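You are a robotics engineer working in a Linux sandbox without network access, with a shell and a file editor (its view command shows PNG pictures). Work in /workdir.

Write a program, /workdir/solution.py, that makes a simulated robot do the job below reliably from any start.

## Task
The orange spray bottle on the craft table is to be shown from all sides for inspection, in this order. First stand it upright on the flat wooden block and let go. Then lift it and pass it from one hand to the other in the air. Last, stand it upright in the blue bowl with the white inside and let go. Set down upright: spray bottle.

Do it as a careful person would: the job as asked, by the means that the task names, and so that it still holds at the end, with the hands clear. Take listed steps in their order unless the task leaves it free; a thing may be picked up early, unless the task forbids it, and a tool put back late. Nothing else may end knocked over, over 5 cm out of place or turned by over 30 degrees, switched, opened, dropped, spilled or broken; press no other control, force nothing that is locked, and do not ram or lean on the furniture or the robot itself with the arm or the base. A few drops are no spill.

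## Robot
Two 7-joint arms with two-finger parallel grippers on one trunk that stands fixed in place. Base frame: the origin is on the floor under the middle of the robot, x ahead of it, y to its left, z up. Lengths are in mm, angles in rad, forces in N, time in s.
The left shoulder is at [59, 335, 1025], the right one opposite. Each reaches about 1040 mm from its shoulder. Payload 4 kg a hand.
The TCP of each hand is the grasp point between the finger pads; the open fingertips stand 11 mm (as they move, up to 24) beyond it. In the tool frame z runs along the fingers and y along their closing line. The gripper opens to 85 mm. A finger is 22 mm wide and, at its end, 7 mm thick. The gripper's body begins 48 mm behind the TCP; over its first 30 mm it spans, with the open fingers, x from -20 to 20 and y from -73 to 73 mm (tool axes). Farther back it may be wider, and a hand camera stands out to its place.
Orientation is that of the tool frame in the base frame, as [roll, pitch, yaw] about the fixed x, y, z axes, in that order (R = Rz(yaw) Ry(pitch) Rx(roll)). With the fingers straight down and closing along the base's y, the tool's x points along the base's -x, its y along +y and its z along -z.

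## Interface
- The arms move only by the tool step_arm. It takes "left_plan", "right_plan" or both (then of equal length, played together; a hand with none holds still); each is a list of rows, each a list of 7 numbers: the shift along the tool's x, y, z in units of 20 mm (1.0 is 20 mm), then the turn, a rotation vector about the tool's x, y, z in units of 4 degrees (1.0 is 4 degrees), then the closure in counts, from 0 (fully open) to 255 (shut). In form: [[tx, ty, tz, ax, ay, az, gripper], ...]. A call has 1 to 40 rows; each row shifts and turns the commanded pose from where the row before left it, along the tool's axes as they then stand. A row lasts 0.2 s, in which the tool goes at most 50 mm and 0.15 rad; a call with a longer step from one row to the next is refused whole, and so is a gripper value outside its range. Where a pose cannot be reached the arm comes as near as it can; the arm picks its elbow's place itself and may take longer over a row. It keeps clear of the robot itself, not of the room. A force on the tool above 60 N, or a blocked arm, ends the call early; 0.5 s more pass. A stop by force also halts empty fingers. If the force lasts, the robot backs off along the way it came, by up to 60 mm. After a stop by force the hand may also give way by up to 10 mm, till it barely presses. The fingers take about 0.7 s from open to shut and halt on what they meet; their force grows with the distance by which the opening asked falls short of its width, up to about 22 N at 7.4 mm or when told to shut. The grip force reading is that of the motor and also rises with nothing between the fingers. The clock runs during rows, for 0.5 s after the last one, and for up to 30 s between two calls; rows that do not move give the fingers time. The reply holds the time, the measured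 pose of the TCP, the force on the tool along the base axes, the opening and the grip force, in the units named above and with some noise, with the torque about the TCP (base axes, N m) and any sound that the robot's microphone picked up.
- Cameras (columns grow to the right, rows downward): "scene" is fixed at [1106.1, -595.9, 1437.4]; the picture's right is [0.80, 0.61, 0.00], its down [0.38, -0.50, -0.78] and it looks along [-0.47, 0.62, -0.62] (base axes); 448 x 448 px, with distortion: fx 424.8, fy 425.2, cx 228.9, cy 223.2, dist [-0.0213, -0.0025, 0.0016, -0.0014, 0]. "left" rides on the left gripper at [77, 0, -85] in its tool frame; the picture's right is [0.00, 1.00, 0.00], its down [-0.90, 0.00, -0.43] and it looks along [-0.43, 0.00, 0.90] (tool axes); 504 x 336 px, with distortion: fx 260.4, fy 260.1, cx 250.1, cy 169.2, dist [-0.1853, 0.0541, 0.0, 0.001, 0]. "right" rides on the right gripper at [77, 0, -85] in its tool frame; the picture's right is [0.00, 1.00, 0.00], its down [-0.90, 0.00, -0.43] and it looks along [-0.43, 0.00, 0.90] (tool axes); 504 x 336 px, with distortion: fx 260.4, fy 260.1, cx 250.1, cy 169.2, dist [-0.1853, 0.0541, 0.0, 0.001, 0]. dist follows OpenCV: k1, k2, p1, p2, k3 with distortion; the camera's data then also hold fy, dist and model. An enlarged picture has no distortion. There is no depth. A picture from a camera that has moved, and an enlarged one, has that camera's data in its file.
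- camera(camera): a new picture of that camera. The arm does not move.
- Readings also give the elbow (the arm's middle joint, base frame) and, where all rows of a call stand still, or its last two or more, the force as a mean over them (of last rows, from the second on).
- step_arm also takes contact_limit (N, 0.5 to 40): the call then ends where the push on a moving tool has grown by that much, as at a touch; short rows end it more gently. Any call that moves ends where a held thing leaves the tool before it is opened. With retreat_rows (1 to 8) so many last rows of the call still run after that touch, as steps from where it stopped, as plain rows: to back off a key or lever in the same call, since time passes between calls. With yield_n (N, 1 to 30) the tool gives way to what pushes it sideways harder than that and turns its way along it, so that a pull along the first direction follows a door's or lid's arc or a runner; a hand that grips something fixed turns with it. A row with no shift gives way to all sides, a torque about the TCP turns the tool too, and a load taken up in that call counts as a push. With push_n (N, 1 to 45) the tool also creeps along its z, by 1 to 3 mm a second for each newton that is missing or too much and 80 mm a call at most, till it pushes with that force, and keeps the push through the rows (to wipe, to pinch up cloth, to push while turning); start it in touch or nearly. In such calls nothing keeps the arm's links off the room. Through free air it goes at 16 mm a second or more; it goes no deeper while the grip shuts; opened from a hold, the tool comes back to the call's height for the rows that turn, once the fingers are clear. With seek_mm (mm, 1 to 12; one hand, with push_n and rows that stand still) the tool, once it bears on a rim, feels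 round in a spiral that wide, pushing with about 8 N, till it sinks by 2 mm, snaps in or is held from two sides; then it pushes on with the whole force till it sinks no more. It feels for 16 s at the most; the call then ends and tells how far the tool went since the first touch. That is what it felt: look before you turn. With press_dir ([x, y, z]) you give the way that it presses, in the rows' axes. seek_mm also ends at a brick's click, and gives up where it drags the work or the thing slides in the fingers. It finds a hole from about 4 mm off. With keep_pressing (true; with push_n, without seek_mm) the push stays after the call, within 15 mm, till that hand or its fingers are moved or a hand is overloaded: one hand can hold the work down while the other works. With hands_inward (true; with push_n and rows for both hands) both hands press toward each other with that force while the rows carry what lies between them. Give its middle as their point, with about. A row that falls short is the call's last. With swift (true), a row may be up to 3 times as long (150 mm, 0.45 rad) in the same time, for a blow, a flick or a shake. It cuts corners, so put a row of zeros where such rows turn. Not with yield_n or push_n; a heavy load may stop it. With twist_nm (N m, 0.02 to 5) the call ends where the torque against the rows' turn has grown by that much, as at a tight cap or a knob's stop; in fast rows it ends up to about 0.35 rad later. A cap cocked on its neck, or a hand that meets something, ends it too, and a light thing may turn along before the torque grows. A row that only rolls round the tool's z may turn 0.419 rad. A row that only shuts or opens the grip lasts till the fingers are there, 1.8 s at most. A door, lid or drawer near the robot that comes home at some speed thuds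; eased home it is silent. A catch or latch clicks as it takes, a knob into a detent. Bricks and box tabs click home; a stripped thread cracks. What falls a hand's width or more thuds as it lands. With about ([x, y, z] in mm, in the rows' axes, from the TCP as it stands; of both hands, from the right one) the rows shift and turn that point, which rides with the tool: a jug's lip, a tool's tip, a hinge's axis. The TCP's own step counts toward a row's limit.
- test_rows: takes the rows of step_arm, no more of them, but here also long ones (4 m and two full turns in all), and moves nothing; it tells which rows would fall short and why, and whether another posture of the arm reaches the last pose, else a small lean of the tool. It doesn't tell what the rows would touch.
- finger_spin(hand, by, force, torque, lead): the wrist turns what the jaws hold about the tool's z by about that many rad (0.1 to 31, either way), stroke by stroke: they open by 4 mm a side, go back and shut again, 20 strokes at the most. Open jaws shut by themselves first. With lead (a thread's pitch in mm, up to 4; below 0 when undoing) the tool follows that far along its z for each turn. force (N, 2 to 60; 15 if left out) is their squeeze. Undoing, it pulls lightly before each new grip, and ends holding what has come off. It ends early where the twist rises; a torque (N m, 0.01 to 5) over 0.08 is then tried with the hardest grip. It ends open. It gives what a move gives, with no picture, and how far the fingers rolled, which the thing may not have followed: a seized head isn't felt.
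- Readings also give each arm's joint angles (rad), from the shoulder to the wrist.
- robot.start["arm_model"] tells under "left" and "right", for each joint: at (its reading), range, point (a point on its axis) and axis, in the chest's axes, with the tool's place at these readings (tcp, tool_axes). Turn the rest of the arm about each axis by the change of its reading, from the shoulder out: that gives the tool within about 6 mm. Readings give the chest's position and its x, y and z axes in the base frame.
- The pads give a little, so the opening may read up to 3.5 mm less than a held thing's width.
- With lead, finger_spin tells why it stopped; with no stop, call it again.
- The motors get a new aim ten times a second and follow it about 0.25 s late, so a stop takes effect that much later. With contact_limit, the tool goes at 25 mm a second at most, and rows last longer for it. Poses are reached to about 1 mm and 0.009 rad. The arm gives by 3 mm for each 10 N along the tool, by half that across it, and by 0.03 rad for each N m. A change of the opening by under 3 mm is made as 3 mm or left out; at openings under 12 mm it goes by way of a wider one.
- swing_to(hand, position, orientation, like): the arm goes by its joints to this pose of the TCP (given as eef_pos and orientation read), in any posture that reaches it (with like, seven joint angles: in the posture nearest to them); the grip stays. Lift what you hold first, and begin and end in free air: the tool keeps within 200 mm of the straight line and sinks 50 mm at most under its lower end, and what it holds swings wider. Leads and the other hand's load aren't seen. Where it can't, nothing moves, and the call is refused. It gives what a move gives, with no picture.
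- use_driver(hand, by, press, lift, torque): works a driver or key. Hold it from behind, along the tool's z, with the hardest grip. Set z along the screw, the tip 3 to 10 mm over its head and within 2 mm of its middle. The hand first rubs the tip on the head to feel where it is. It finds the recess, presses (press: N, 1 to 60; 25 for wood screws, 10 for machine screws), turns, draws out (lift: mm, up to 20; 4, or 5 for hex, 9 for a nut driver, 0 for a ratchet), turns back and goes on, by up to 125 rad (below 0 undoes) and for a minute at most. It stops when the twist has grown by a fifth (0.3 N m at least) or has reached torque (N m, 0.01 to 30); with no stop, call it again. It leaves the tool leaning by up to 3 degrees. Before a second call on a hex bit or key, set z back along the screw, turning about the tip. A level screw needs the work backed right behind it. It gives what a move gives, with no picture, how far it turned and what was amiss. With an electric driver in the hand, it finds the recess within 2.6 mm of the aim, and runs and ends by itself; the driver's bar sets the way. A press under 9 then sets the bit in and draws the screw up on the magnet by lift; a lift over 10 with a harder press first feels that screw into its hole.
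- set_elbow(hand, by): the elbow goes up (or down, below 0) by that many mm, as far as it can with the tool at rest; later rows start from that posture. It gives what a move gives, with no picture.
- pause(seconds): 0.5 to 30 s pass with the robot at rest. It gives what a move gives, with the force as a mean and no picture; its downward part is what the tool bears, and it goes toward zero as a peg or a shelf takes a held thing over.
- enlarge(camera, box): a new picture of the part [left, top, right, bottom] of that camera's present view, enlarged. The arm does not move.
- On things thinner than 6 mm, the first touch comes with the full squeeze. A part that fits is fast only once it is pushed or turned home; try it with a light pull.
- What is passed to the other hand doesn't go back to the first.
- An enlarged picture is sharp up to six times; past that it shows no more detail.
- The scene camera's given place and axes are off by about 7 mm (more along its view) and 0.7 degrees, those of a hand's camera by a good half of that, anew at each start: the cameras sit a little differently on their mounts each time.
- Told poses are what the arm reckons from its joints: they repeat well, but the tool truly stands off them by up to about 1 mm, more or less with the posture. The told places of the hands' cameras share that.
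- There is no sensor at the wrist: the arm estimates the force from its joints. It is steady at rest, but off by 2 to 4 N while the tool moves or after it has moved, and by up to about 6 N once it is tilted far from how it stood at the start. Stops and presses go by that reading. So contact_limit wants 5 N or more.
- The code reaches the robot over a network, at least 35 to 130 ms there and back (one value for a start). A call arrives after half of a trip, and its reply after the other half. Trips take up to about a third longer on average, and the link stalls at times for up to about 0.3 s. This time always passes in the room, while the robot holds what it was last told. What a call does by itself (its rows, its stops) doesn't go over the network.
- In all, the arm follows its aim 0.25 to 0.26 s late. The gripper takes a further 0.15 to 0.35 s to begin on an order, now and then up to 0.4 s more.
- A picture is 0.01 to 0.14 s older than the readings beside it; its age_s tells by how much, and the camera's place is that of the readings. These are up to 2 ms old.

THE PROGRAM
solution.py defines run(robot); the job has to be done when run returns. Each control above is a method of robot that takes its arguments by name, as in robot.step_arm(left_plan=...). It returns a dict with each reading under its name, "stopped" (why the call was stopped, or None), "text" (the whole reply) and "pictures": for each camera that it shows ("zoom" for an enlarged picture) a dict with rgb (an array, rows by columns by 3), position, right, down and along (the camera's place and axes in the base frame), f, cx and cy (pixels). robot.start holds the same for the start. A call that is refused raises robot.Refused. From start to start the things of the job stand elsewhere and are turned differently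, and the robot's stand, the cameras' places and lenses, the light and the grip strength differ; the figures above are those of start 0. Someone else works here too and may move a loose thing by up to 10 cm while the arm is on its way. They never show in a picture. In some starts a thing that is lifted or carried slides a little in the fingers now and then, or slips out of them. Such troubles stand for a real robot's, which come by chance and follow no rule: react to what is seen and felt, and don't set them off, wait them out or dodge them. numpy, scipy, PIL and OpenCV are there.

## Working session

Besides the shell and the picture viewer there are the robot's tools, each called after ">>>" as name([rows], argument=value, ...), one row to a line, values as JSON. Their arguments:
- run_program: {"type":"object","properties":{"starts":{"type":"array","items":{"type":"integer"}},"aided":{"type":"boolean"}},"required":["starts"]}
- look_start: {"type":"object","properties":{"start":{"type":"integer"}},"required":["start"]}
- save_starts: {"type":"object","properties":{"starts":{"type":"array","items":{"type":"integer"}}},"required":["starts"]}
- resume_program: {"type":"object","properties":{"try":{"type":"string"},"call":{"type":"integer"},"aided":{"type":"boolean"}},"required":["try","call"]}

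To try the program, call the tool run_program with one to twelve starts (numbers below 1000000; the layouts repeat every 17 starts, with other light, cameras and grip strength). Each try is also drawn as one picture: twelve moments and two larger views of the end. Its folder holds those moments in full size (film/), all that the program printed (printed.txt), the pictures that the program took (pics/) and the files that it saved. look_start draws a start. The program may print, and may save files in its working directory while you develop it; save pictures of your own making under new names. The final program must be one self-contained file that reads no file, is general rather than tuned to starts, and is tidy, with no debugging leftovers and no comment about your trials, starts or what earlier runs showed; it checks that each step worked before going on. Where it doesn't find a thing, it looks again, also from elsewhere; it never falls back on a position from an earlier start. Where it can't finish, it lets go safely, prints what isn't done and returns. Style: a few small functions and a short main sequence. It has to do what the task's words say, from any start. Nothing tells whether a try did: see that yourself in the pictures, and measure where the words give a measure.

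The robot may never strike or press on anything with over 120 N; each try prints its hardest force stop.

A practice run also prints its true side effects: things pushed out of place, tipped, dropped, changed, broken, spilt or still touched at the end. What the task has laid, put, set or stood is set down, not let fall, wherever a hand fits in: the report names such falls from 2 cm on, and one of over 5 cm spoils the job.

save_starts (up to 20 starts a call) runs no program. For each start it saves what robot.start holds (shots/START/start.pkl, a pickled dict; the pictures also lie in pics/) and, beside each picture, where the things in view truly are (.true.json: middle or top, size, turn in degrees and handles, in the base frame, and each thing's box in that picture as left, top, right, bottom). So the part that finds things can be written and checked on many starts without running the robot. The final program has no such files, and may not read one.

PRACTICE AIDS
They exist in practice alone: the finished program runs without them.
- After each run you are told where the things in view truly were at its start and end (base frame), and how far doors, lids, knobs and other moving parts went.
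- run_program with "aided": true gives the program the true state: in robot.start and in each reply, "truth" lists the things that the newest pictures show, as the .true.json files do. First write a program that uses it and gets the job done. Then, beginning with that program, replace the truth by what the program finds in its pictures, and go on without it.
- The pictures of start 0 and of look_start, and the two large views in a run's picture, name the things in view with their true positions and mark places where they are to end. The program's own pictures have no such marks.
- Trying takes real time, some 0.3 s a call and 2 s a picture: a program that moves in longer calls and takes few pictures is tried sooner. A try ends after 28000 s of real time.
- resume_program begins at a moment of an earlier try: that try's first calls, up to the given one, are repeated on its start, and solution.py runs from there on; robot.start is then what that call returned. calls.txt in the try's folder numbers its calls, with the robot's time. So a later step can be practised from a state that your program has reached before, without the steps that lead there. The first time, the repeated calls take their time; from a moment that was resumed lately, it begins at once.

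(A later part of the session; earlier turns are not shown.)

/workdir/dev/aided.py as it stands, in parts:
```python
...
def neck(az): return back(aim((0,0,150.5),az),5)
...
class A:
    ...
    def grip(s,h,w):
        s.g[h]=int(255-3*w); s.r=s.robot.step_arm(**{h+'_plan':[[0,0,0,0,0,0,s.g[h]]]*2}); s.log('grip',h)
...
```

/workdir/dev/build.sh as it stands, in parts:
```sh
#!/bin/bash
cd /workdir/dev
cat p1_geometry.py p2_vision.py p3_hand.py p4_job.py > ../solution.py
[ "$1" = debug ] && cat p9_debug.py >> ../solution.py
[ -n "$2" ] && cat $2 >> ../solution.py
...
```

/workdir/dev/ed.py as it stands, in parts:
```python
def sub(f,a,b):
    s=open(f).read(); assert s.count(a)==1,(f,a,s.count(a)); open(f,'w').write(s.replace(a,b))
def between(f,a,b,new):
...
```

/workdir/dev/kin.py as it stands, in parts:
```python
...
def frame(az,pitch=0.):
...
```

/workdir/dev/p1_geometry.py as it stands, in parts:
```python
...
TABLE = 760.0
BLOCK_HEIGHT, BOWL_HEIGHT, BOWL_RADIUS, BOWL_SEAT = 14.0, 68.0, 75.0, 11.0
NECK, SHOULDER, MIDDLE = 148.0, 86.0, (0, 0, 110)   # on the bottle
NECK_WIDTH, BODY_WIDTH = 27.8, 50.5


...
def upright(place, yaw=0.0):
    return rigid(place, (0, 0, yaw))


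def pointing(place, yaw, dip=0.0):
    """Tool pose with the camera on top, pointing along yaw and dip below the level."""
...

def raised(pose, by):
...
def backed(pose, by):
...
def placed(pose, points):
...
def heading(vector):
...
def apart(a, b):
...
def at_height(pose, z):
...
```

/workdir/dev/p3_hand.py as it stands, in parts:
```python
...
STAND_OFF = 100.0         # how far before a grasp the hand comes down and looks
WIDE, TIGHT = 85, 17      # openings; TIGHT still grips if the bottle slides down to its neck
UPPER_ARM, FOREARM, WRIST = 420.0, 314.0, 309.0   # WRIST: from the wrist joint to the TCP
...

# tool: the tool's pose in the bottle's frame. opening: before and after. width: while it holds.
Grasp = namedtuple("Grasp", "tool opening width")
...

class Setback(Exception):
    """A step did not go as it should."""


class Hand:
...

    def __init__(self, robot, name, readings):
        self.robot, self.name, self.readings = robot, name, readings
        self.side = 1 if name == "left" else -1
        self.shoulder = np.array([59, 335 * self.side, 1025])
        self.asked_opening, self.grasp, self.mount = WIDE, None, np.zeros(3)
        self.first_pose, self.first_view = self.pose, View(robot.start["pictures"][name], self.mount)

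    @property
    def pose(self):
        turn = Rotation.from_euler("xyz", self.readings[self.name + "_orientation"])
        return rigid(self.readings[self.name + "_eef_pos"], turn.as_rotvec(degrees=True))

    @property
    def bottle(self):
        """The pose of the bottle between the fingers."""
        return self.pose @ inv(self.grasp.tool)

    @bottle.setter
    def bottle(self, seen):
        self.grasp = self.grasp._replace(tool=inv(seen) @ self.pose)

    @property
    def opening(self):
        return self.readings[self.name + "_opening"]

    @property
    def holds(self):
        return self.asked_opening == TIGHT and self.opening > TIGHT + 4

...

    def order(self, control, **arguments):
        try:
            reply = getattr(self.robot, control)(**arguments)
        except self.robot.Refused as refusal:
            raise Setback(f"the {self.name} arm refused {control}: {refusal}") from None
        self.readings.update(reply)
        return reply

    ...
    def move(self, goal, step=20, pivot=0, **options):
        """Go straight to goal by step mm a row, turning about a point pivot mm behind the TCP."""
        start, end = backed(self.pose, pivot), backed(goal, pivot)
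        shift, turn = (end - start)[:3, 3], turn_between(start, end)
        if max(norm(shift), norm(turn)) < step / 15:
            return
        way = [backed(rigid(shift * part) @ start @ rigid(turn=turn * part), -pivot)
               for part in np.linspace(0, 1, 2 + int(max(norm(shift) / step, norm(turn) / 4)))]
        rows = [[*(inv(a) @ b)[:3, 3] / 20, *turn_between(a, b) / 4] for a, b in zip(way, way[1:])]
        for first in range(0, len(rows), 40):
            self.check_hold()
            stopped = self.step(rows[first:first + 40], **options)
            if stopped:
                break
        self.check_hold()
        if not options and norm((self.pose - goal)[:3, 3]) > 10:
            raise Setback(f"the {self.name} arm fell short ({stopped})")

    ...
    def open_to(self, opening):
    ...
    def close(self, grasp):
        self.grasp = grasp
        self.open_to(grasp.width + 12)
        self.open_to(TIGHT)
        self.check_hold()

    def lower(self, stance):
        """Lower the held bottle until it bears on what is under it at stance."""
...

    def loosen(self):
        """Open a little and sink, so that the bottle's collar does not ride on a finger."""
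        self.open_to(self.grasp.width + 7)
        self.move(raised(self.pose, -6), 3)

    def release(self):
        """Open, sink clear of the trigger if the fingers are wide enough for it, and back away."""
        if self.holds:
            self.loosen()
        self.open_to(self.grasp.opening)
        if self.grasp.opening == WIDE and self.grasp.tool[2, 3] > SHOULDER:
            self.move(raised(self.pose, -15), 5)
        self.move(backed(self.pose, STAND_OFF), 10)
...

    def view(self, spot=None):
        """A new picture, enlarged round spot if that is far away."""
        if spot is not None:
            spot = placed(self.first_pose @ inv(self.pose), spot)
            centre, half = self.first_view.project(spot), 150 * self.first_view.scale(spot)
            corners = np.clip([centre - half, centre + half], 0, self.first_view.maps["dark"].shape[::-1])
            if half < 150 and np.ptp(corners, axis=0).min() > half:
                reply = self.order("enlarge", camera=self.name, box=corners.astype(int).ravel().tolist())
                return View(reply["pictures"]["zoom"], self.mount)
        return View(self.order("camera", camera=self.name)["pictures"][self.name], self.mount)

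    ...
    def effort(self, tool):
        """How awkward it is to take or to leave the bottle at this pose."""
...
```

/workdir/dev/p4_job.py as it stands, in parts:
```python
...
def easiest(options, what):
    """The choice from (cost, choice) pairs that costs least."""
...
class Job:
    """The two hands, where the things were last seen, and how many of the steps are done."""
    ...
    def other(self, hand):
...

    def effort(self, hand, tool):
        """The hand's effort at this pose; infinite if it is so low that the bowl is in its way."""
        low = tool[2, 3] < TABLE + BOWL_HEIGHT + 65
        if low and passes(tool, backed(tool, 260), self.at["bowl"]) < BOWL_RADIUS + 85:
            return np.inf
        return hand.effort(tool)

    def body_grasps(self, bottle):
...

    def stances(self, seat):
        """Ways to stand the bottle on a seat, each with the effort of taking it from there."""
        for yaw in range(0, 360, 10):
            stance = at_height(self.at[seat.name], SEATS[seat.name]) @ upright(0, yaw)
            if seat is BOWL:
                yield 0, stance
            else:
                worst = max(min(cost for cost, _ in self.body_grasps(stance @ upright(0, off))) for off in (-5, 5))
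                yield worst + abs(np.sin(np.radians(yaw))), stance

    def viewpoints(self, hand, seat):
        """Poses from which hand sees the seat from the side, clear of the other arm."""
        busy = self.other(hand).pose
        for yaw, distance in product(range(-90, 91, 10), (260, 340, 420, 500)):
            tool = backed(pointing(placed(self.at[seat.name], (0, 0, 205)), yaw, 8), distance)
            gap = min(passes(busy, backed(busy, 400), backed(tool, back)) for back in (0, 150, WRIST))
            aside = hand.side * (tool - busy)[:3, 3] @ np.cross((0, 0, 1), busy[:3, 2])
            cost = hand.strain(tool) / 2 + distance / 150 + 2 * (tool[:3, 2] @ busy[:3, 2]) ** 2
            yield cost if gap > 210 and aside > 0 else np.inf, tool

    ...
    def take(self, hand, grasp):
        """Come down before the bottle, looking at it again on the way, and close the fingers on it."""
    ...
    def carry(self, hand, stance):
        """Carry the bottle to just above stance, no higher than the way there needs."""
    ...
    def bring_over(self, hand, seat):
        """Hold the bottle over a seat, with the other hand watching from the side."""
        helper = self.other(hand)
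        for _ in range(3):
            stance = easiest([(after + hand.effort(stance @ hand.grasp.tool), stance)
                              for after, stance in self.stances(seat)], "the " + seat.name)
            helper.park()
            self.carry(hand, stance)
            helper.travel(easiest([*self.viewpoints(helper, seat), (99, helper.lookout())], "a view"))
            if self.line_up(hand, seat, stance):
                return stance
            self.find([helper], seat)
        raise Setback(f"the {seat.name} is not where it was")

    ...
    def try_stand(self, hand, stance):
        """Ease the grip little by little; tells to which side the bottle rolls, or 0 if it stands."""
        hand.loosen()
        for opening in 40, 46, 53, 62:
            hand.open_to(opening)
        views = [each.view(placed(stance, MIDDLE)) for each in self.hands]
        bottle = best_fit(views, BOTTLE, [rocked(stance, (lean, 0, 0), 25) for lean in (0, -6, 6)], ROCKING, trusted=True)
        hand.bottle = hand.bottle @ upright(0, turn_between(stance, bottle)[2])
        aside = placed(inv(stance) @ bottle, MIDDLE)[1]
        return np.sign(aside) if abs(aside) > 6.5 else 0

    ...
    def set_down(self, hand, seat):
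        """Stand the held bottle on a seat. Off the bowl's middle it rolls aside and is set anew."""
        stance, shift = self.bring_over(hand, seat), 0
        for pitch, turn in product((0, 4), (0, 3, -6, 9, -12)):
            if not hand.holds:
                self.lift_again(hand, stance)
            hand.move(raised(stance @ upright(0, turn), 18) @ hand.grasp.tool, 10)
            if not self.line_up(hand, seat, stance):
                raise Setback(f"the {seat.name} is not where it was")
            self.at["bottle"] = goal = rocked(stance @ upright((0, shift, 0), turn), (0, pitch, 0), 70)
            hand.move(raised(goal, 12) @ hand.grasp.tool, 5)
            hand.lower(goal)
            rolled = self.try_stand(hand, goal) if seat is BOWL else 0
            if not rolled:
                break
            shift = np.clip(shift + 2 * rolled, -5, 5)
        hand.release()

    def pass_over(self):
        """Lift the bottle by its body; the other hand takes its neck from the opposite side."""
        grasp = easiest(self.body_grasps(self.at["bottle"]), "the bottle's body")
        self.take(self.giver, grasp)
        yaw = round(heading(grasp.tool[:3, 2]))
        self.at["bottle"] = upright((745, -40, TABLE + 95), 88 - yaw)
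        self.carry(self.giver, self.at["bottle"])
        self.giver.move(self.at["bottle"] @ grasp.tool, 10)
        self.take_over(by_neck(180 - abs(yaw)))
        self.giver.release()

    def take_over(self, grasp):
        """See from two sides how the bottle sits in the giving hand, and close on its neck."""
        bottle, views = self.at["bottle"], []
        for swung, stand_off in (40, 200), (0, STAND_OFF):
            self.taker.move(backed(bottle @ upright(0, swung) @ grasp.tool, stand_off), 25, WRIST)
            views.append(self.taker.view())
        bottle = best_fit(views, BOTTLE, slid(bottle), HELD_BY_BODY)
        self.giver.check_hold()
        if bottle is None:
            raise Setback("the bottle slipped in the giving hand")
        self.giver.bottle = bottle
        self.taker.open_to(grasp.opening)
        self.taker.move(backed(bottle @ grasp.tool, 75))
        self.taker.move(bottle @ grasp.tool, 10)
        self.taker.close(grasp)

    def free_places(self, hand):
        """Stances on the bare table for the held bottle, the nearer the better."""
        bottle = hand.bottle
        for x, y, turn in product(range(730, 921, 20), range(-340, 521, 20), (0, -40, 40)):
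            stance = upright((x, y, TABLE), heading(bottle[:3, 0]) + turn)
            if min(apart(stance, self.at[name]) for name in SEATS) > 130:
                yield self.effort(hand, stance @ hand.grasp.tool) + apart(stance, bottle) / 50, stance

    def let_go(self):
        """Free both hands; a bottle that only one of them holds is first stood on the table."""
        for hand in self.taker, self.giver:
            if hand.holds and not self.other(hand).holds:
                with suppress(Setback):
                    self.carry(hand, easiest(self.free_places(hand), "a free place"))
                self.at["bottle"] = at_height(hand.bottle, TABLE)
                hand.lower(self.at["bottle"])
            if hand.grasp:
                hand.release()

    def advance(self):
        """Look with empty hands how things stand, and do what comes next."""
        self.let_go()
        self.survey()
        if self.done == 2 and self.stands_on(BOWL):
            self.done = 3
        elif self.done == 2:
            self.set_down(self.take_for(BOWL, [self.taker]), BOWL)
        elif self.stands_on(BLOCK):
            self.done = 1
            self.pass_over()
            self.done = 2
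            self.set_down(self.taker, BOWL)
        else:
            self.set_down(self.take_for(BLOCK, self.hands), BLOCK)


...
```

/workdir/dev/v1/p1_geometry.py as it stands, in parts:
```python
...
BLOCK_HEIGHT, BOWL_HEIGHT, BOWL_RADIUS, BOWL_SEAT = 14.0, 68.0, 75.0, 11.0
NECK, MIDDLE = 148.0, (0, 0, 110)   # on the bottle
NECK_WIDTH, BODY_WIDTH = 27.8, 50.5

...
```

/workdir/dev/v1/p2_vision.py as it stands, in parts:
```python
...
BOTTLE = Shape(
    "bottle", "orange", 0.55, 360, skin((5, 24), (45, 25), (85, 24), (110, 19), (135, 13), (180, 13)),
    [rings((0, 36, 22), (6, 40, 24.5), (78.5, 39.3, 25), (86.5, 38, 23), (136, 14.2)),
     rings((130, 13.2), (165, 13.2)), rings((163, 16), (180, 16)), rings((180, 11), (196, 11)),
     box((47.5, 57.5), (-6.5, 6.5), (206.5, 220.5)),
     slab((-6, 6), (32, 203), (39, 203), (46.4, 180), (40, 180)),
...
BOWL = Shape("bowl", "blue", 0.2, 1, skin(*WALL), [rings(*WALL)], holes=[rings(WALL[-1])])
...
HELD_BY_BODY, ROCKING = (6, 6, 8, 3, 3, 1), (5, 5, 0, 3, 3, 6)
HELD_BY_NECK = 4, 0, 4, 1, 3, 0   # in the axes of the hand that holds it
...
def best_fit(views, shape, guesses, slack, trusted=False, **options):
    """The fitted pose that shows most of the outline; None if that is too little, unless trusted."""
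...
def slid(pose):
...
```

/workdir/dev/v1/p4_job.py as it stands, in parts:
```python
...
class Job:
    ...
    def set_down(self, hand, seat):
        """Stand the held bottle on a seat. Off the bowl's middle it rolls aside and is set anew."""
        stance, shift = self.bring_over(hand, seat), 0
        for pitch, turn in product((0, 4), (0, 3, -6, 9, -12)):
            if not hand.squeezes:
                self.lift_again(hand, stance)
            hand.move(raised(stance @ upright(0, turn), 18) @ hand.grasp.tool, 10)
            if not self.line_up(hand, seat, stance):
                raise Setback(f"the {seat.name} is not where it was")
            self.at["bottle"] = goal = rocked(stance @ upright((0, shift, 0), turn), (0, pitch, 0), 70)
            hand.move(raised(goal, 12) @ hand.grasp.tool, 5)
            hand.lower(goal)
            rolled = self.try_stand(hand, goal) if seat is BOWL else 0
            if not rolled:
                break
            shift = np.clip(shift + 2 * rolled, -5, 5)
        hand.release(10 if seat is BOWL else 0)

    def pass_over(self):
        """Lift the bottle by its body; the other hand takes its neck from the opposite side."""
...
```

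```bash
cd /workdir/dev; mkdir -p v2; cp p*.py v2/; cat > /tmp/e.py <<'EOF'
import sys; sys.path.insert(0,'/workdir/dev')
from ed import *
g,v,h,j='p1_geometry.py','p2_vision.py','p3_hand.py','p4_job.py'
sub(g,'''NECK, SHOULDER, MIDDLE = 148.0, 86.0, (0, 0, 110)   # on the bottle
NECK_WIDTH, BODY_WIDTH = 27.8, 50.5
''','''NECK, MIDDLE = 148.0, (0, 0, 110)   # on the bottle
''')
between(h,'# tool: the tool','class Setback','''# tool: the tool's pose in the bottle's frame. opening: before and after the hold.
Grasp = namedtuple("Grasp", "tool opening")


def by_neck(yaw):
    """Under the collar. From the side the fingers open only so far as to miss the trigger."""
    return Grasp(backed(pointing((0, 0, NECK), yaw), 8), 43 if 30 < abs(yaw) < 180 else WIDE)


''')
between(h,'''    @property
    def holds''','    def order','''    @property
    def width(self):
        """How wide the bottle is where the fingers are."""
        return np.interp(self.grasp.tool[2, 3], (97, NECK), (47, 28))

    @property
    def holds(self):
        return self.asked_opening == TIGHT and TIGHT + 6 < self.opening < self.width + 6

    def check_hold(self):
        if self.asked_opening == TIGHT and not self.holds:
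            raise Setback(f"the {self.name} hand has no proper hold of the bottle")

''')
sub(h,'self.open_to(grasp.width + 12)','self.open_to(self.width + 12)')
between(h,'    def loosen','    def view','''    def loosen(self):
        """Open a little round the standing bottle and keep just clear of its collar."""
        self.open_to(self.opening + 7)
        self.move(raised(self.pose, min(NECK - self.grasp.tool[2, 3], 20) - 6), 3)

    def release(self, sink=0):
        self.open_to(self.grasp.opening)
        self.move(raised(self.pose, -sink), 5)
        self.move(backed(self.pose, STAND_OFF), 10)
        self.grasp = None

''')
between(j,'    def effort(self, hand, tool)','    def stances','''    def giving_grasps(self, bottle):
        return [(self.giver.effort(bottle @ grasp.tool), grasp) for grasp in (by_neck(0), by_neck(180))]

''')
sub(j,'self.body_grasps(stance @','self.giving_grasps(stance @')
sub(j,'''        for opening in 40, 46, 53, 62:
            hand.open_to(opening)
''','''        while hand.asked_opening < 58:
            hand.open_to(hand.asked_opening + 6.5)
''')
sub(j,'''        hand.loosen()
        while''','''        while''')
sub(j,'''            hand.lower(goal)
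''','''            hand.lower(goal)
            hand.loosen()
''')
sub(j,'''        hand.release()

    def pass_over''','''        hand.release(10 if seat is BOWL else 0)

    def pass_over''')
between(j,'    def pass_over','    def free_places','''    def pass_over(self):
        """Lift the bottle; the other hand takes it from the opposite side, a finger's width lower."""
        grasp = easiest(self.giving_grasps(self.at["bottle"]), "the bottle")
        self.take(self.giver, grasp)
        yaw = round(heading(grasp.tool[:3, 2]))
        self.at["bottle"] = upright((745, -40, TABLE + 120), 88 - yaw)
        self.carry(self.giver, self.at["bottle"])
        self.giver.move(self.at["bottle"] @ grasp.tool, 10)
        self.take_over(by_neck(180 - abs(yaw)))
        self.giver.release()

    def take_over(self, grasp):
        """See from two sides how the bottle sits in the giving hand, and close on its neck."""
        bottle, views = self.at["bottle"], []
        for swung, stand_off in (40, 200), (0, STAND_OFF):
            self.taker.move(backed(bottle @ upright(0, swung) @ grasp.tool, stand_off), 25, WRIST)
            views.append(self.taker.view())
        bottle = best_fit(views, BOTTLE, [self.giver.bottle], HELD_BY_NECK, axes=self.giver.pose[:3, :3])
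        self.giver.check_hold()
        if bottle is None:
            raise Setback("the bottle slipped in the giving hand")
        self.giver.bottle = bottle
        tool = at_height(pointing(placed(bottle, (0, 0, NECK - 28)), heading((bottle @ grasp.tool)[:3, 2])), self.giver.pose[2, 3] - 28)
        tool = backed(tool, 8)
        self.taker.open_to(grasp.opening)
        self.taker.move(backed(tool, 75))
        self.taker.move(tool, 10)
        self.taker.close(grasp._replace(tool=inv(bottle) @ self.taker.pose))

''')
sub(j,'self.effort(hand, stance @ hand.grasp.tool)','hand.effort(stance @ hand.grasp.tool)')
sub(j,'''                hand.lower(self.at["bottle"])
''','''                hand.lower(self.at["bottle"])
                hand.loosen()
''')
EOF
python3 /tmp/e.py; cd ..; dev/build.sh debug; grep -n 'NECK_WIDTH\|BODY\|SHOULDER\|by_body\|grasp.width' solution.py
```

```text
876 solution.py
132:HELD_BY_BODY, ROCKING = (6, 6, 8, 3, 3, 1), (5, 5, 0, 3, 3, 6)
```

>>> run_program(starts=[13,141,203], aided=true)

```text
start 13: the program ran to its end; ended at 169 s after 95 calls; force stops 0; side effects: none; picture: runs/031_start13/film.png
truly, at the start (base frame, mm): small spray bottle middle [758.0, -181.0, 872.0], turned -111.0 degrees; wooden base middle [722.0, -318.0, 767.0], turned -88.0 degrees; cereal bowl middle [869.0, 248.0, 794.0], turned -7.0 degrees; small spray bottle trigger middle [769.0, -153.0, 940.0], turned to -0.0 degrees (shut 0.0, open 20.0)
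truly, at the end (base frame, mm): small spray bottle middle [859.0, 246.0, 883.0], turned -20.0 degrees; wooden base middle [722.0, -318.0, 767.0], turned -88.0 degrees; cereal bowl middle [869.0, 248.0, 794.0], turned -7.0 degrees; small spray bottle trigger middle [828.0, 252.0, 950.0], turned to -0.0 degrees (shut 0.0, open 20.0)
truly, parts that move: small spray bottle trigger turns from 0 (shut) to 20 (open) degrees: -0 at the start, -0 to -0 on the way, -0 at the end; stapler top turns from -9 (shut) to -140 (open) degrees: -8.8 at the start, -8.8 to -8.8 on the way, -8.8 at the end; staple magazine turns from -7 (shut) to 2 (open) degrees: -6.6 at the start, -6.6 to -6.6 on the way, -6.6 at the end

start 141: the program ran to its end; ended at 292 s after 129 calls; force stops 0; side effects: spray tipped; picture: runs/031_start141/film.png
truly, at the start (base frame, mm): small spray bottle middle [899.0, 58.0, 872.0], turned 13.0 degrees; wooden base middle [801.0, -283.0, 767.0], turned -126.0 degrees; cereal bowl middle [878.0, 373.0, 794.0], turned 32.0 degrees
truly, at the end (base frame, mm): small spray bottle middle [967.0, 236.0, 783.0], turned 167.0 degrees; wooden base middle [801.0, -283.0, 767.0], turned -126.0 degrees; cereal bowl middle [878.0, 393.0, 794.0], turned 34.0 degrees; paper offcut middle [976.0, -553.0, 761.0], its own corners [[953.0, -533.0, 762.0], [987.0, -582.0, 761.0], [1007.0, -568.0, 761.0], [973.0, -519.0, 762.0]], 100% lying open
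truly, parts that move: small spray bottle trigger turns from 0 (shut) to 20 (open) degrees: -0 at the start, -0 to -0 on the way, -0 at the end; stapler top turns from -9 (shut) to -140 (open) degrees: -8.8 at the start, -8.8 to -8.8 on the way, -8.8 at the end; staple magazine turns from -7 (shut) to 2 (open) degrees: -6.6 at the start, -6.6 to -6.6 on the way, -6.6 at the end

start 203: the program ran to its end; ended at 230 s after 128 calls; force stops 0; side effects: none; picture: runs/031_start203/film.png
truly, at the start (base frame, mm): small spray bottle middle [855.0, -1.0, 872.0], turned 132.0 degrees; wooden base middle [885.0, -215.0, 767.0], turned -156.0 degrees; cereal bowl middle [822.0, 295.0, 794.0], turned 116.0 degrees
truly, at the end (base frame, mm): small spray bottle middle [814.0, 297.0, 883.0], turned -23.0 degrees; wooden base middle [885.0, -215.0, 767.0], turned -156.0 degrees; cereal bowl middle [822.0, 295.0, 794.0], turned 116.0 degrees; small spray bottle trigger middle [785.0, 309.0, 951.0], turned to -0.0 degrees (shut 0.0, open 20.0)
truly, parts that move: small spray bottle trigger turns from 0 (shut) to 20 (open) degrees: -0 at the start, -0 to -0 on the way, -0 at the end; stapler top turns from -9 (shut) to -140 (open) degrees: -8.8 at the start, -8.8 to -8.8 on the way, -8.8 at the end; staple magazine turns from -7 (shut) to 2 (open) degrees: -6.6 at the start, -6.6 to -6.6 on the way, -6.6 at the end
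```

```bash
cd /workdir; cat > dev/show.sh <<'EOF'
#!/bin/bash
# show.sh run start pattern lines
f=/workdir/runs/$1_start$2/printed.txt; n=$(grep -n -m1 "$3" $f | cut -d: -f1); sed -n "$n,\$p" $f | grep -v '^the' | sed -E 's/el \[[^]]*\] q \[[^]]*\]//; s/\.0//g; s/\. / /g; s/pass_over.//; s/set_down.//; s/\/step//;s/ +/ /g;s/STOP.*/STOP/' | cut -c1-125 | head -$4
EOF
chmod +x dev/show.sh; dev/show.sh 031 141 pass_over/take/close 60; echo; dev/show.sh 031 13 pass_over/take_over 14
```

```text
53 take/close/open_to r 106.6 [ 794 -284 922.] op 40.5 F [-1 -2 -1.] B [792, -285, 886] 23 0 
54 take/close/open_to r 108.1 [ 794 -284 922.] op 28 F [-1 -2 -2.] B [792, -285, 886] 23 0 
55 carry/move r 109.3 [ 794 -284 942.] op 28 F [-1 -1 -8.] B [792, -285, 907] 23 0 
56 carry/move r 113.3 [745 -48 941.] op 28 F [ 1 -5 -7.] B [744, -49, 905] 87 1 
57 move r 115.6 [ 745 -48 1029.] op 28 F [ 1 -3 -9.] B [744, -49, 993] 88 1 
58 take_over/move l 119.9 [ 618 125 1029.] op 85.3 F [ 1 -1 -6.] B [744, -49, 993] 88 1 
60 take_over/move l 123.4 [ 748 68 1027.] op 85.3 F [ 2 -1 -5.] B [744, -49, 993] 88 1 
 # take_over* bottle [744.5 -39.9 878.2] yaw -92 tilt 0.4 share 0.85 err [ 0.5 -1.1 -2.5] yaw 0.3 truetilt 1
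62 take_over/open_to l 124.5 [ 749 68 1028.] op 85.3 F [ 2 -1 -4.] B [744, -49, 993] 88 1 
63 take_over/move l 125.4 [747 42 999.] op 85.3 F [ 2 -0 -3.] B [744, -49, 993] 88 1 
64 take_over/move l 127.6 [ 744 -33 1001.] op 85.3 F [ 1 1 -4.] B [744, -49, 993] 88 1 
65 take_over/close/open_to l 129.1 [ 744 -33 1002.] op 50.4 F [ 1 1 -4.] B [744, -49, 993] 88 1 
66 take_over/close/open_to l 130.7 [ 744 -33 1002.] op 38.8 F [-0 1 -4.] B [744, -49, 993] 88 1 
67 release/open_to r 132.4 [ 745 -48 1029.] op 84.8 F [ 1 -4 -2.] B [744, -49, 991] 88 1 
68 release/move r 135.4 [ 741 -148 1029.] op 84.8 F [ 0 -3 -3.] B [744, -49, 992] 88 1 
69 bring_over/park/travel/move r 136.5 [ 742 -148 1090.] op 84.8 F [ 0 -4 -3.] B [744, -49, 991] 88 1 
70 bring_over/park/travel/move r 140.9 [ 559 -500 1089.] op 84.8 F [-1 -2 -3.] B [744, -49, 992] 88 1 
71 bring_over/carry/move l 142 [744 -33 993.] op 23.9 F [ 1 -1 -3.] B [739, -40, 873] 87 3 STOP
 !!MOVED cereal bowl [878, 373, 794] [879, 393, 794]
72 bring_over/carry/move l 147 [867 367 990.] op 13.6 F [-0 -2 -3.] B [967, 236, 784] 167 92 STOP
 !!SETBACK the left hand has no proper hold of the bottle
73 let_go/release/open_to l 148.6 [867 367 990.] op 85.3 F [-0 -2 -4.] B [967, 236, 783] 167 95 
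74 let_go/release/move l 152.1 [770 391 988.] op 85.3 F [-1 -1 -4.] B [967, 236, 783] 167 95 
75 survey/find/park/travel/move l 153.5 [ 770 391 1090.] op 85.3 F [ 0 -0 -5.] B [967, 236, 783] 167 95 
76 survey/find/park/travel/move l 156.4 [ 559 500 1089.] op 85.3 F [-1 -1 -4.] B [967, 236, 783] 167 95 
 # search NONE bottle [750.4 -42.9 880 ] yaw -89 tilt 0 share 01 err [-216.4 -288.4 209.3] yaw -75.8 truetilt 95
 # search NONE bottle [961.2 194.6 760 ] yaw 125 tilt 0 share 0.30 err [-11.3 -33.6 89.3] yaw 138.3 truetilt 95
 # search* block [ 804.9 -278.3 760 ] yaw 52 tilt 0 share 0.86 err [3.9 4.7 0 ] yaw -1.6
 # search* bowl [877.8 393.2 760 ] yaw 5 tilt 0 share 0.40 err [-0.2 0.2 0 ] yaw -28.6
79 survey/find/park/travel/move r 163.4 [ 640 -200 1090.] op 84.8 F [-2 -1 -0.] B [967, 236, 783] 167 95 
80 survey/find/park/travel/move l 168.2 [ 641 200 1091.] op 85.3 F [-0 -2 -3.] B [967, 236, 783] 167 95 
 # search NONE bottle [746.9 -30.7 880 ] yaw -100 tilt 0 share 0.12 err [-221.7 -276.1 209.3] yaw -87 truetilt 95
 # search NONE bottle [952.7 219.2 760 ] yaw 45 tilt 0 share 0.38 err [ -7.5 -10.1 89.3] yaw 57.6 truetilt 95
83 survey/find/park/travel/move r 175.6 [ 700 -481 1091.] op 84.8 F [-0 -3 -2.] B [967, 236, 783] 167 95 
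84 survey/find/park/travel/move l 181.2 [ 700 480 1092.] op 85.3 F [ 1 -1 -4.] B [967, 236, 783] 167 95 
 # search NONE bottle [745 -40 880.] yaw -92 tilt 0 share 00 err [-222.3 -285.5 209.3] yaw -79 truetilt 95
 # search NONE bottle [973.6 196 760 ] yaw 95 tilt 0 share 0.29 err [ 5.8 -30.6 89.3] yaw 107.9 truetilt 95
 !!SETBACK the bottle is not to be seen
87 survey/find/park/travel/move r 185.3 [ 560 -499 1090.] op 84.8 F [ 0 -2 -2.] B [967, 236, 783] 167 95 
88 survey/find/park/raise_elbow r 187.5 [ 560 -500 1090.] op 84.8 F [-1 -1 -2.] B [967, 236, 783] 167 95 
89 survey/find/park/travel/move l 190.2 [ 559 500 1089.] op 85.3 F [ 0 -1 -2.] B [967, 236, 783] 167 95 
90 survey/find/park/raise_elbow l 197.4 [ 560 500 1090.] op 85.3 F [-0 -0 -4.] B [967, 236, 783] 167 95 
 # search NONE bottle [751.2 -43 880 ] yaw 93 tilt 0 share 01 err [-216.3 -269.5 209.3] yaw 105.8 truetilt 95
 # search NONE bottle [962.5 195.7 760 ] yaw 115 tilt 0 share 0.30 err [ -8.6 -31.7 89.3] yaw 128.2 truetilt 95
 # search* block [ 803 -283.3 760 ] yaw 54 tilt 0 share 0.83 err [ 2 -0.3 0 ] yaw -0.1
 # search* bowl [877.4 394.4 760 ] yaw 6 tilt 0 share 0.40 err [-0.6 1.4 0 ] yaw -28
93 survey/find/park/travel/move r 203.8 [ 639 -202 1091.] op 84.8 F [ 0 -1 -1.] B [967, 236, 783] 167 95 
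94 survey/find/park/travel/move r 204.6 [ 640 -198 1090.] op 84.8 F [ 0 -1 -1.] B [967, 236, 783] 167 95 
95 survey/find/park/travel/move l 209.3 [ 640 201 1090.] op 85.3 F [-1 0 -2.] B [967, 236, 783] 167 95 
 # search NONE bottle [747.9 -28.4 880 ] yaw -100 tilt 0 share 0.12 err [-220.7 -273.8 209.3] yaw -87 truetilt 95
 # search NONE bottle [953.1 219.5 760 ] yaw 45 tilt 0 share 0.38 err [-7.2 -9.8 89.3] yaw 57.9 truetilt 95
98 survey/find/park/travel/move r 216.2 [ 699 -481 1092.] op 84.8 F [ 2 -3 -1.] B [967, 236, 783] 167 95 
99 survey/find/park/travel/move l 221.7 [ 700 480 1090.] op 85.3 F [ 1 -0 -5.] B [967, 236, 783] 167 95 
 # search NONE bottle [745 -40 880.] yaw -92 tilt 0 share 00 err [-222.3 -285.5 209.3] yaw -79 truetilt 95
 # search NONE bottle [962.4 202.4 760 ] yaw 138 tilt 0 share 0.33 err [-11.6 -27.2 89.3] yaw 151.1 truetilt 95
 !!SETBACK the bottle is not to be seen
102 survey/find/park/travel/move r 225.8 [ 559 -500 1090.] op 84.8 F [-0 -2 -1.] B [967, 236, 783] 167 95 
103 survey/find/park/raise_elbow r 228.1 [ 560 -500 1090.] op 84.8 F [-0 -2 -1.] B [967, 236, 783] 167 95 
104 survey/find/park/travel/move l 230.6 [ 560 500 1090.] op 85.3 F [-0 -1 -4.] B [967, 236, 783] 167 95 
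105 survey/find/park/raise_elbow l 232.9 [ 560 500 1090.] op 85.3 F [ 1 -0 -3.] B [967, 236, 783] 167 95 

55 take_over/move l 100.4 [ 616 125 1028.] op 85.2 F [-1 0 -2.] B [746, -31, 990] -90 0 
57 take_over/move l 103.9 [ 748 67 1028.] op 85.2 F [ 1 -1 -1.] B [745, -31, 990] -90 0 
 # take_over* bottle [745.5 -40.3 876.4] yaw 89 tilt 0.5 share 0.85 err [ 0 -0.7 -1.3] yaw -1 truetilt 0
59 take_over/open_to l 105.1 [ 748 67 1029.] op 85.2 F [ 0 -0 -2.] B [745, -31, 990] -90 0 
60 take_over/move l 106.1 [ 747 41 1002.] op 85.2 F [ 0 -1 -0.] B [746, -31, 990] -90 0 
61 take_over/move l 109 [ 746 -32 1001.] op 85.2 F [-0 -1 -1.] B [746, -31, 990] -90 0 
62 take_over/close/open_to l 110.7 [ 746 -32 1001.] op 49.1 F [-0 -1 -1.] B [746, -31, 990] -90 0 
63 take_over/close/open_to l 112.5 [ 746 -32 1002.] op 37.6 F [-1 0 -0.] B [746, -31, 990] -90 0 
64 release/open_to r 114.3 [ 746 -48 1030.] op 85.2 F [2 3 4.] B [746, -31, 988] -90 0 
65 release/move r 116.9 [ 743 -148 1030.] op 85.2 F [2 1 4.] B [746, -31, 988] -90 0 
66 bring_over/park/travel/move r 118.1 [ 743 -148 1090.] op 85.2 F [2 3 4.] B [746, -31, 988] -90 0 
67 bring_over/park/travel/move r 122.7 [ 559 -500 1091.] op 85.2 F [3 1 3.] B [746, -31, 988] -90 0 
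68 bring_over/carry/move l 123.5 [746 -32 993.] op 37.6 F [ 0 -0 -1.] B [746, -31, 981] -90 0 
69 bring_over/carry/move l 127.7 [859 252 993.] op 37.6 F [-2 -0 -2.] B [858, 252, 981] -20 1 
```

```bash
cd /workdir; grep -h 'STOP' runs/02[0-9]_start*/printed.txt runs/03*_start*/printed.txt | grep -v '/lower/' | sed -E 's/^[0-9]+ ([^ ]+) .*STOP/\1/; s/[0-9]+/N/g' | cut -c1-200 | sort | uniq -c | sort -rn | head
cd dev; mkdir -p vY; cp p*.py vY/; cp v2/p*.py .; cat > /tmp/e.py <<'EOF'
import sys; sys.path.insert(0,'/workdir/dev')
from ed import *
g,v,h,j='p1_geometry.py','p2_vision.py','p3_hand.py','p4_job.py'
sub(h,'''        if not options and norm((self.pose - goal)[:3, 3]) > 10:''','''        if not options and (stopped or norm((self.pose - goal)[:3, 3]) > 10):''')
between(h,'    def release','    def view','''    def release(self, sink=0):
        """Open, sink if the bottle's top could catch on the hand, and back away."""
        if self.holds:
            self.loosen()
        self.open_to(self.grasp.opening)
        if sink > 0 and self.grasp.opening == WIDE:
            self.move(raised(self.pose, -sink), 5, contact_limit=8)
        self.move(backed(self.pose, STAND_OFF), 10)
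        self.grasp = None

''')
sub(j,'''        hand.release()

    def pass_over''','''        hand.release(15 if seat is BOWL else 0)

    def pass_over''')
sub(j,'''    def viewpoints''','''    def room(self, stance):
        """How much bare table there is round a bottle that stands here."""
        return min(apart(stance, self.at["block"]) - 110, apart(stance, self.at["bowl"]) - 135)

    def meeting_place(self, yaw):
        """A stance between the arms, over bare table if there is any."""
        stances = [upright((740, y, TABLE), yaw) for y in range(-140, 121, 10)]
        return max(stances, key=lambda stance: min(self.room(stance), 15) - abs(stance[1, 3] + 40) / 20)

    def free_places(self, hand):
        """Stances on the bare table for the held bottle, the nearer the better."""
        bottle = hand.bottle
        for x, y, turn in product(range(730, 921, 20), range(-340, 521, 20), (0, -40, 40)):
            stance = upright((x, y, TABLE), heading(bottle[:3, 0]) + turn)
            if self.room(stance) > 10:
                yield self.effort(hand, stance @ hand.grasp.tool) + apart(stance, bottle) / 50, stance

    def viewpoints''')
between(j,'    def pass_over','    def advance','''    def pass_over(self):
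        """Lift the bottle by its body; the other hand takes its neck from the opposite side."""
        grasp = easiest(self.body_grasps(self.at["bottle"]), "the bottle's body")
        self.take(self.giver, grasp)
        yaw = round(heading(grasp.tool[:3, 2]))
        self.at["bottle"] = place = self.meeting_place(88 - yaw)
        self.carry(self.giver, place)
        if self.has_slid(self.giver):
            self.giver.lower(place)
            self.giver.release()
            self.take(self.giver, grasp)
        self.giver.move(raised(place, PASSING_HEIGHT) @ grasp.tool, 10)
        self.take_over(by_neck(180 - abs(yaw)))
        self.giver.release()

    def has_slid(self, hand):
        """Whether the other hand sees the bottle so low in this one that it needs a new grip."""
        view = self.other(hand).view(placed(hand.bottle, MIDDLE))
        seen = best_fit([view], BOTTLE, slid(hand.bottle), HELD_BY_BODY, trusted=True)
        return seen[2, 3] < hand.bottle[2, 3] - 16

    def take_over(self, grasp):
        """See from two sides how the bottle sits in the giving hand, and close on its neck."""
        bottle, views = self.giver.bottle, []
        for swung, stand_off in (40, 200), (0, STAND_OFF):
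            self.taker.move(backed(bottle @ upright(0, swung) @ grasp.tool, stand_off), 25, WRIST)
            views.append(self.taker.view())
        bottle = best_fit(views, BOTTLE, slid(bottle), HELD_BY_BODY)
        self.giver.check_hold()
        if bottle is None:
            raise Setback("the bottle slipped in the giving hand")
        self.giver.bottle = bottle
        self.taker.open_to(grasp.opening)
        self.taker.move(backed(bottle @ grasp.tool, 75))
        self.taker.move(bottle @ grasp.tool, 10)
        self.taker.close(grasp)

    def put_by(self, hand):
        """Stand the held bottle on the bare table, right here if there is room."""
        with suppress(Setback):
            hand.check_hold()
        if self.room(hand.bottle) < 0:
            with suppress(Setback):
                self.carry(hand, easiest(self.free_places(hand), "a free place"))
        self.at["bottle"] = at_height(hand.bottle, TABLE)
        hand.lower(self.at["bottle"])

    def let_go(self):
        """Free both hands; a bottle that only one of them holds is first stood on the table."""
        for hand in self.taker, self.giver:
            alone = not self.other(hand).holds
            if hand.holds and alone:
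                self.put_by(hand)
            if hand.grasp:
                hand.release(hand.pose[2, 3] - TABLE - 110 if not self.other(hand).grasp else 0)

''')
sub(j,'''            alone = not self.other(hand).holds
            if hand.holds and alone:
''','''            if hand.holds and not self.other(hand).holds:
''')
sub(j,'''hand.pose[2, 3] - TABLE - 110 if not self.other(hand).grasp else 0''','''0 if self.other(hand).grasp else hand.pose[2, 3] - TABLE - 110''')
sub(j,'''STEPS = ''','''PASSING_HEIGHT = 105.0    # of the bottle's foot over the table
STEPS = ''')
open('p9_debug.py','a').write('''_hs=Job.has_slid
def has_slid(self,hand):
    r=_hs(self,hand)
    if r: print('   !!REGRIP now')
    return r
Job.has_slid=has_slid
''')
EOF
python3 /tmp/e.py; cd ..; dev/build.sh debug
```

```text
      3 let_go/release/move/step stopped in row N (right hand): the arm was blocked (hand on something outside); the commanded pose is now the measured one 
      3 attempt/let_go/release/move/step stopped in row N (right hand): the arm was blocked (hand on something outside); the commanded pose is now the measured one 
      2 set_down/bring_over/carry/move/step stopped in row N (left hand): the held thing left the tool; the commanded pose is now the measured one 
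      2 pass_over/move/step stopped in row N (right hand): the held thing left the tool; the commanded pose is now the measured one 
920 solution.py
```

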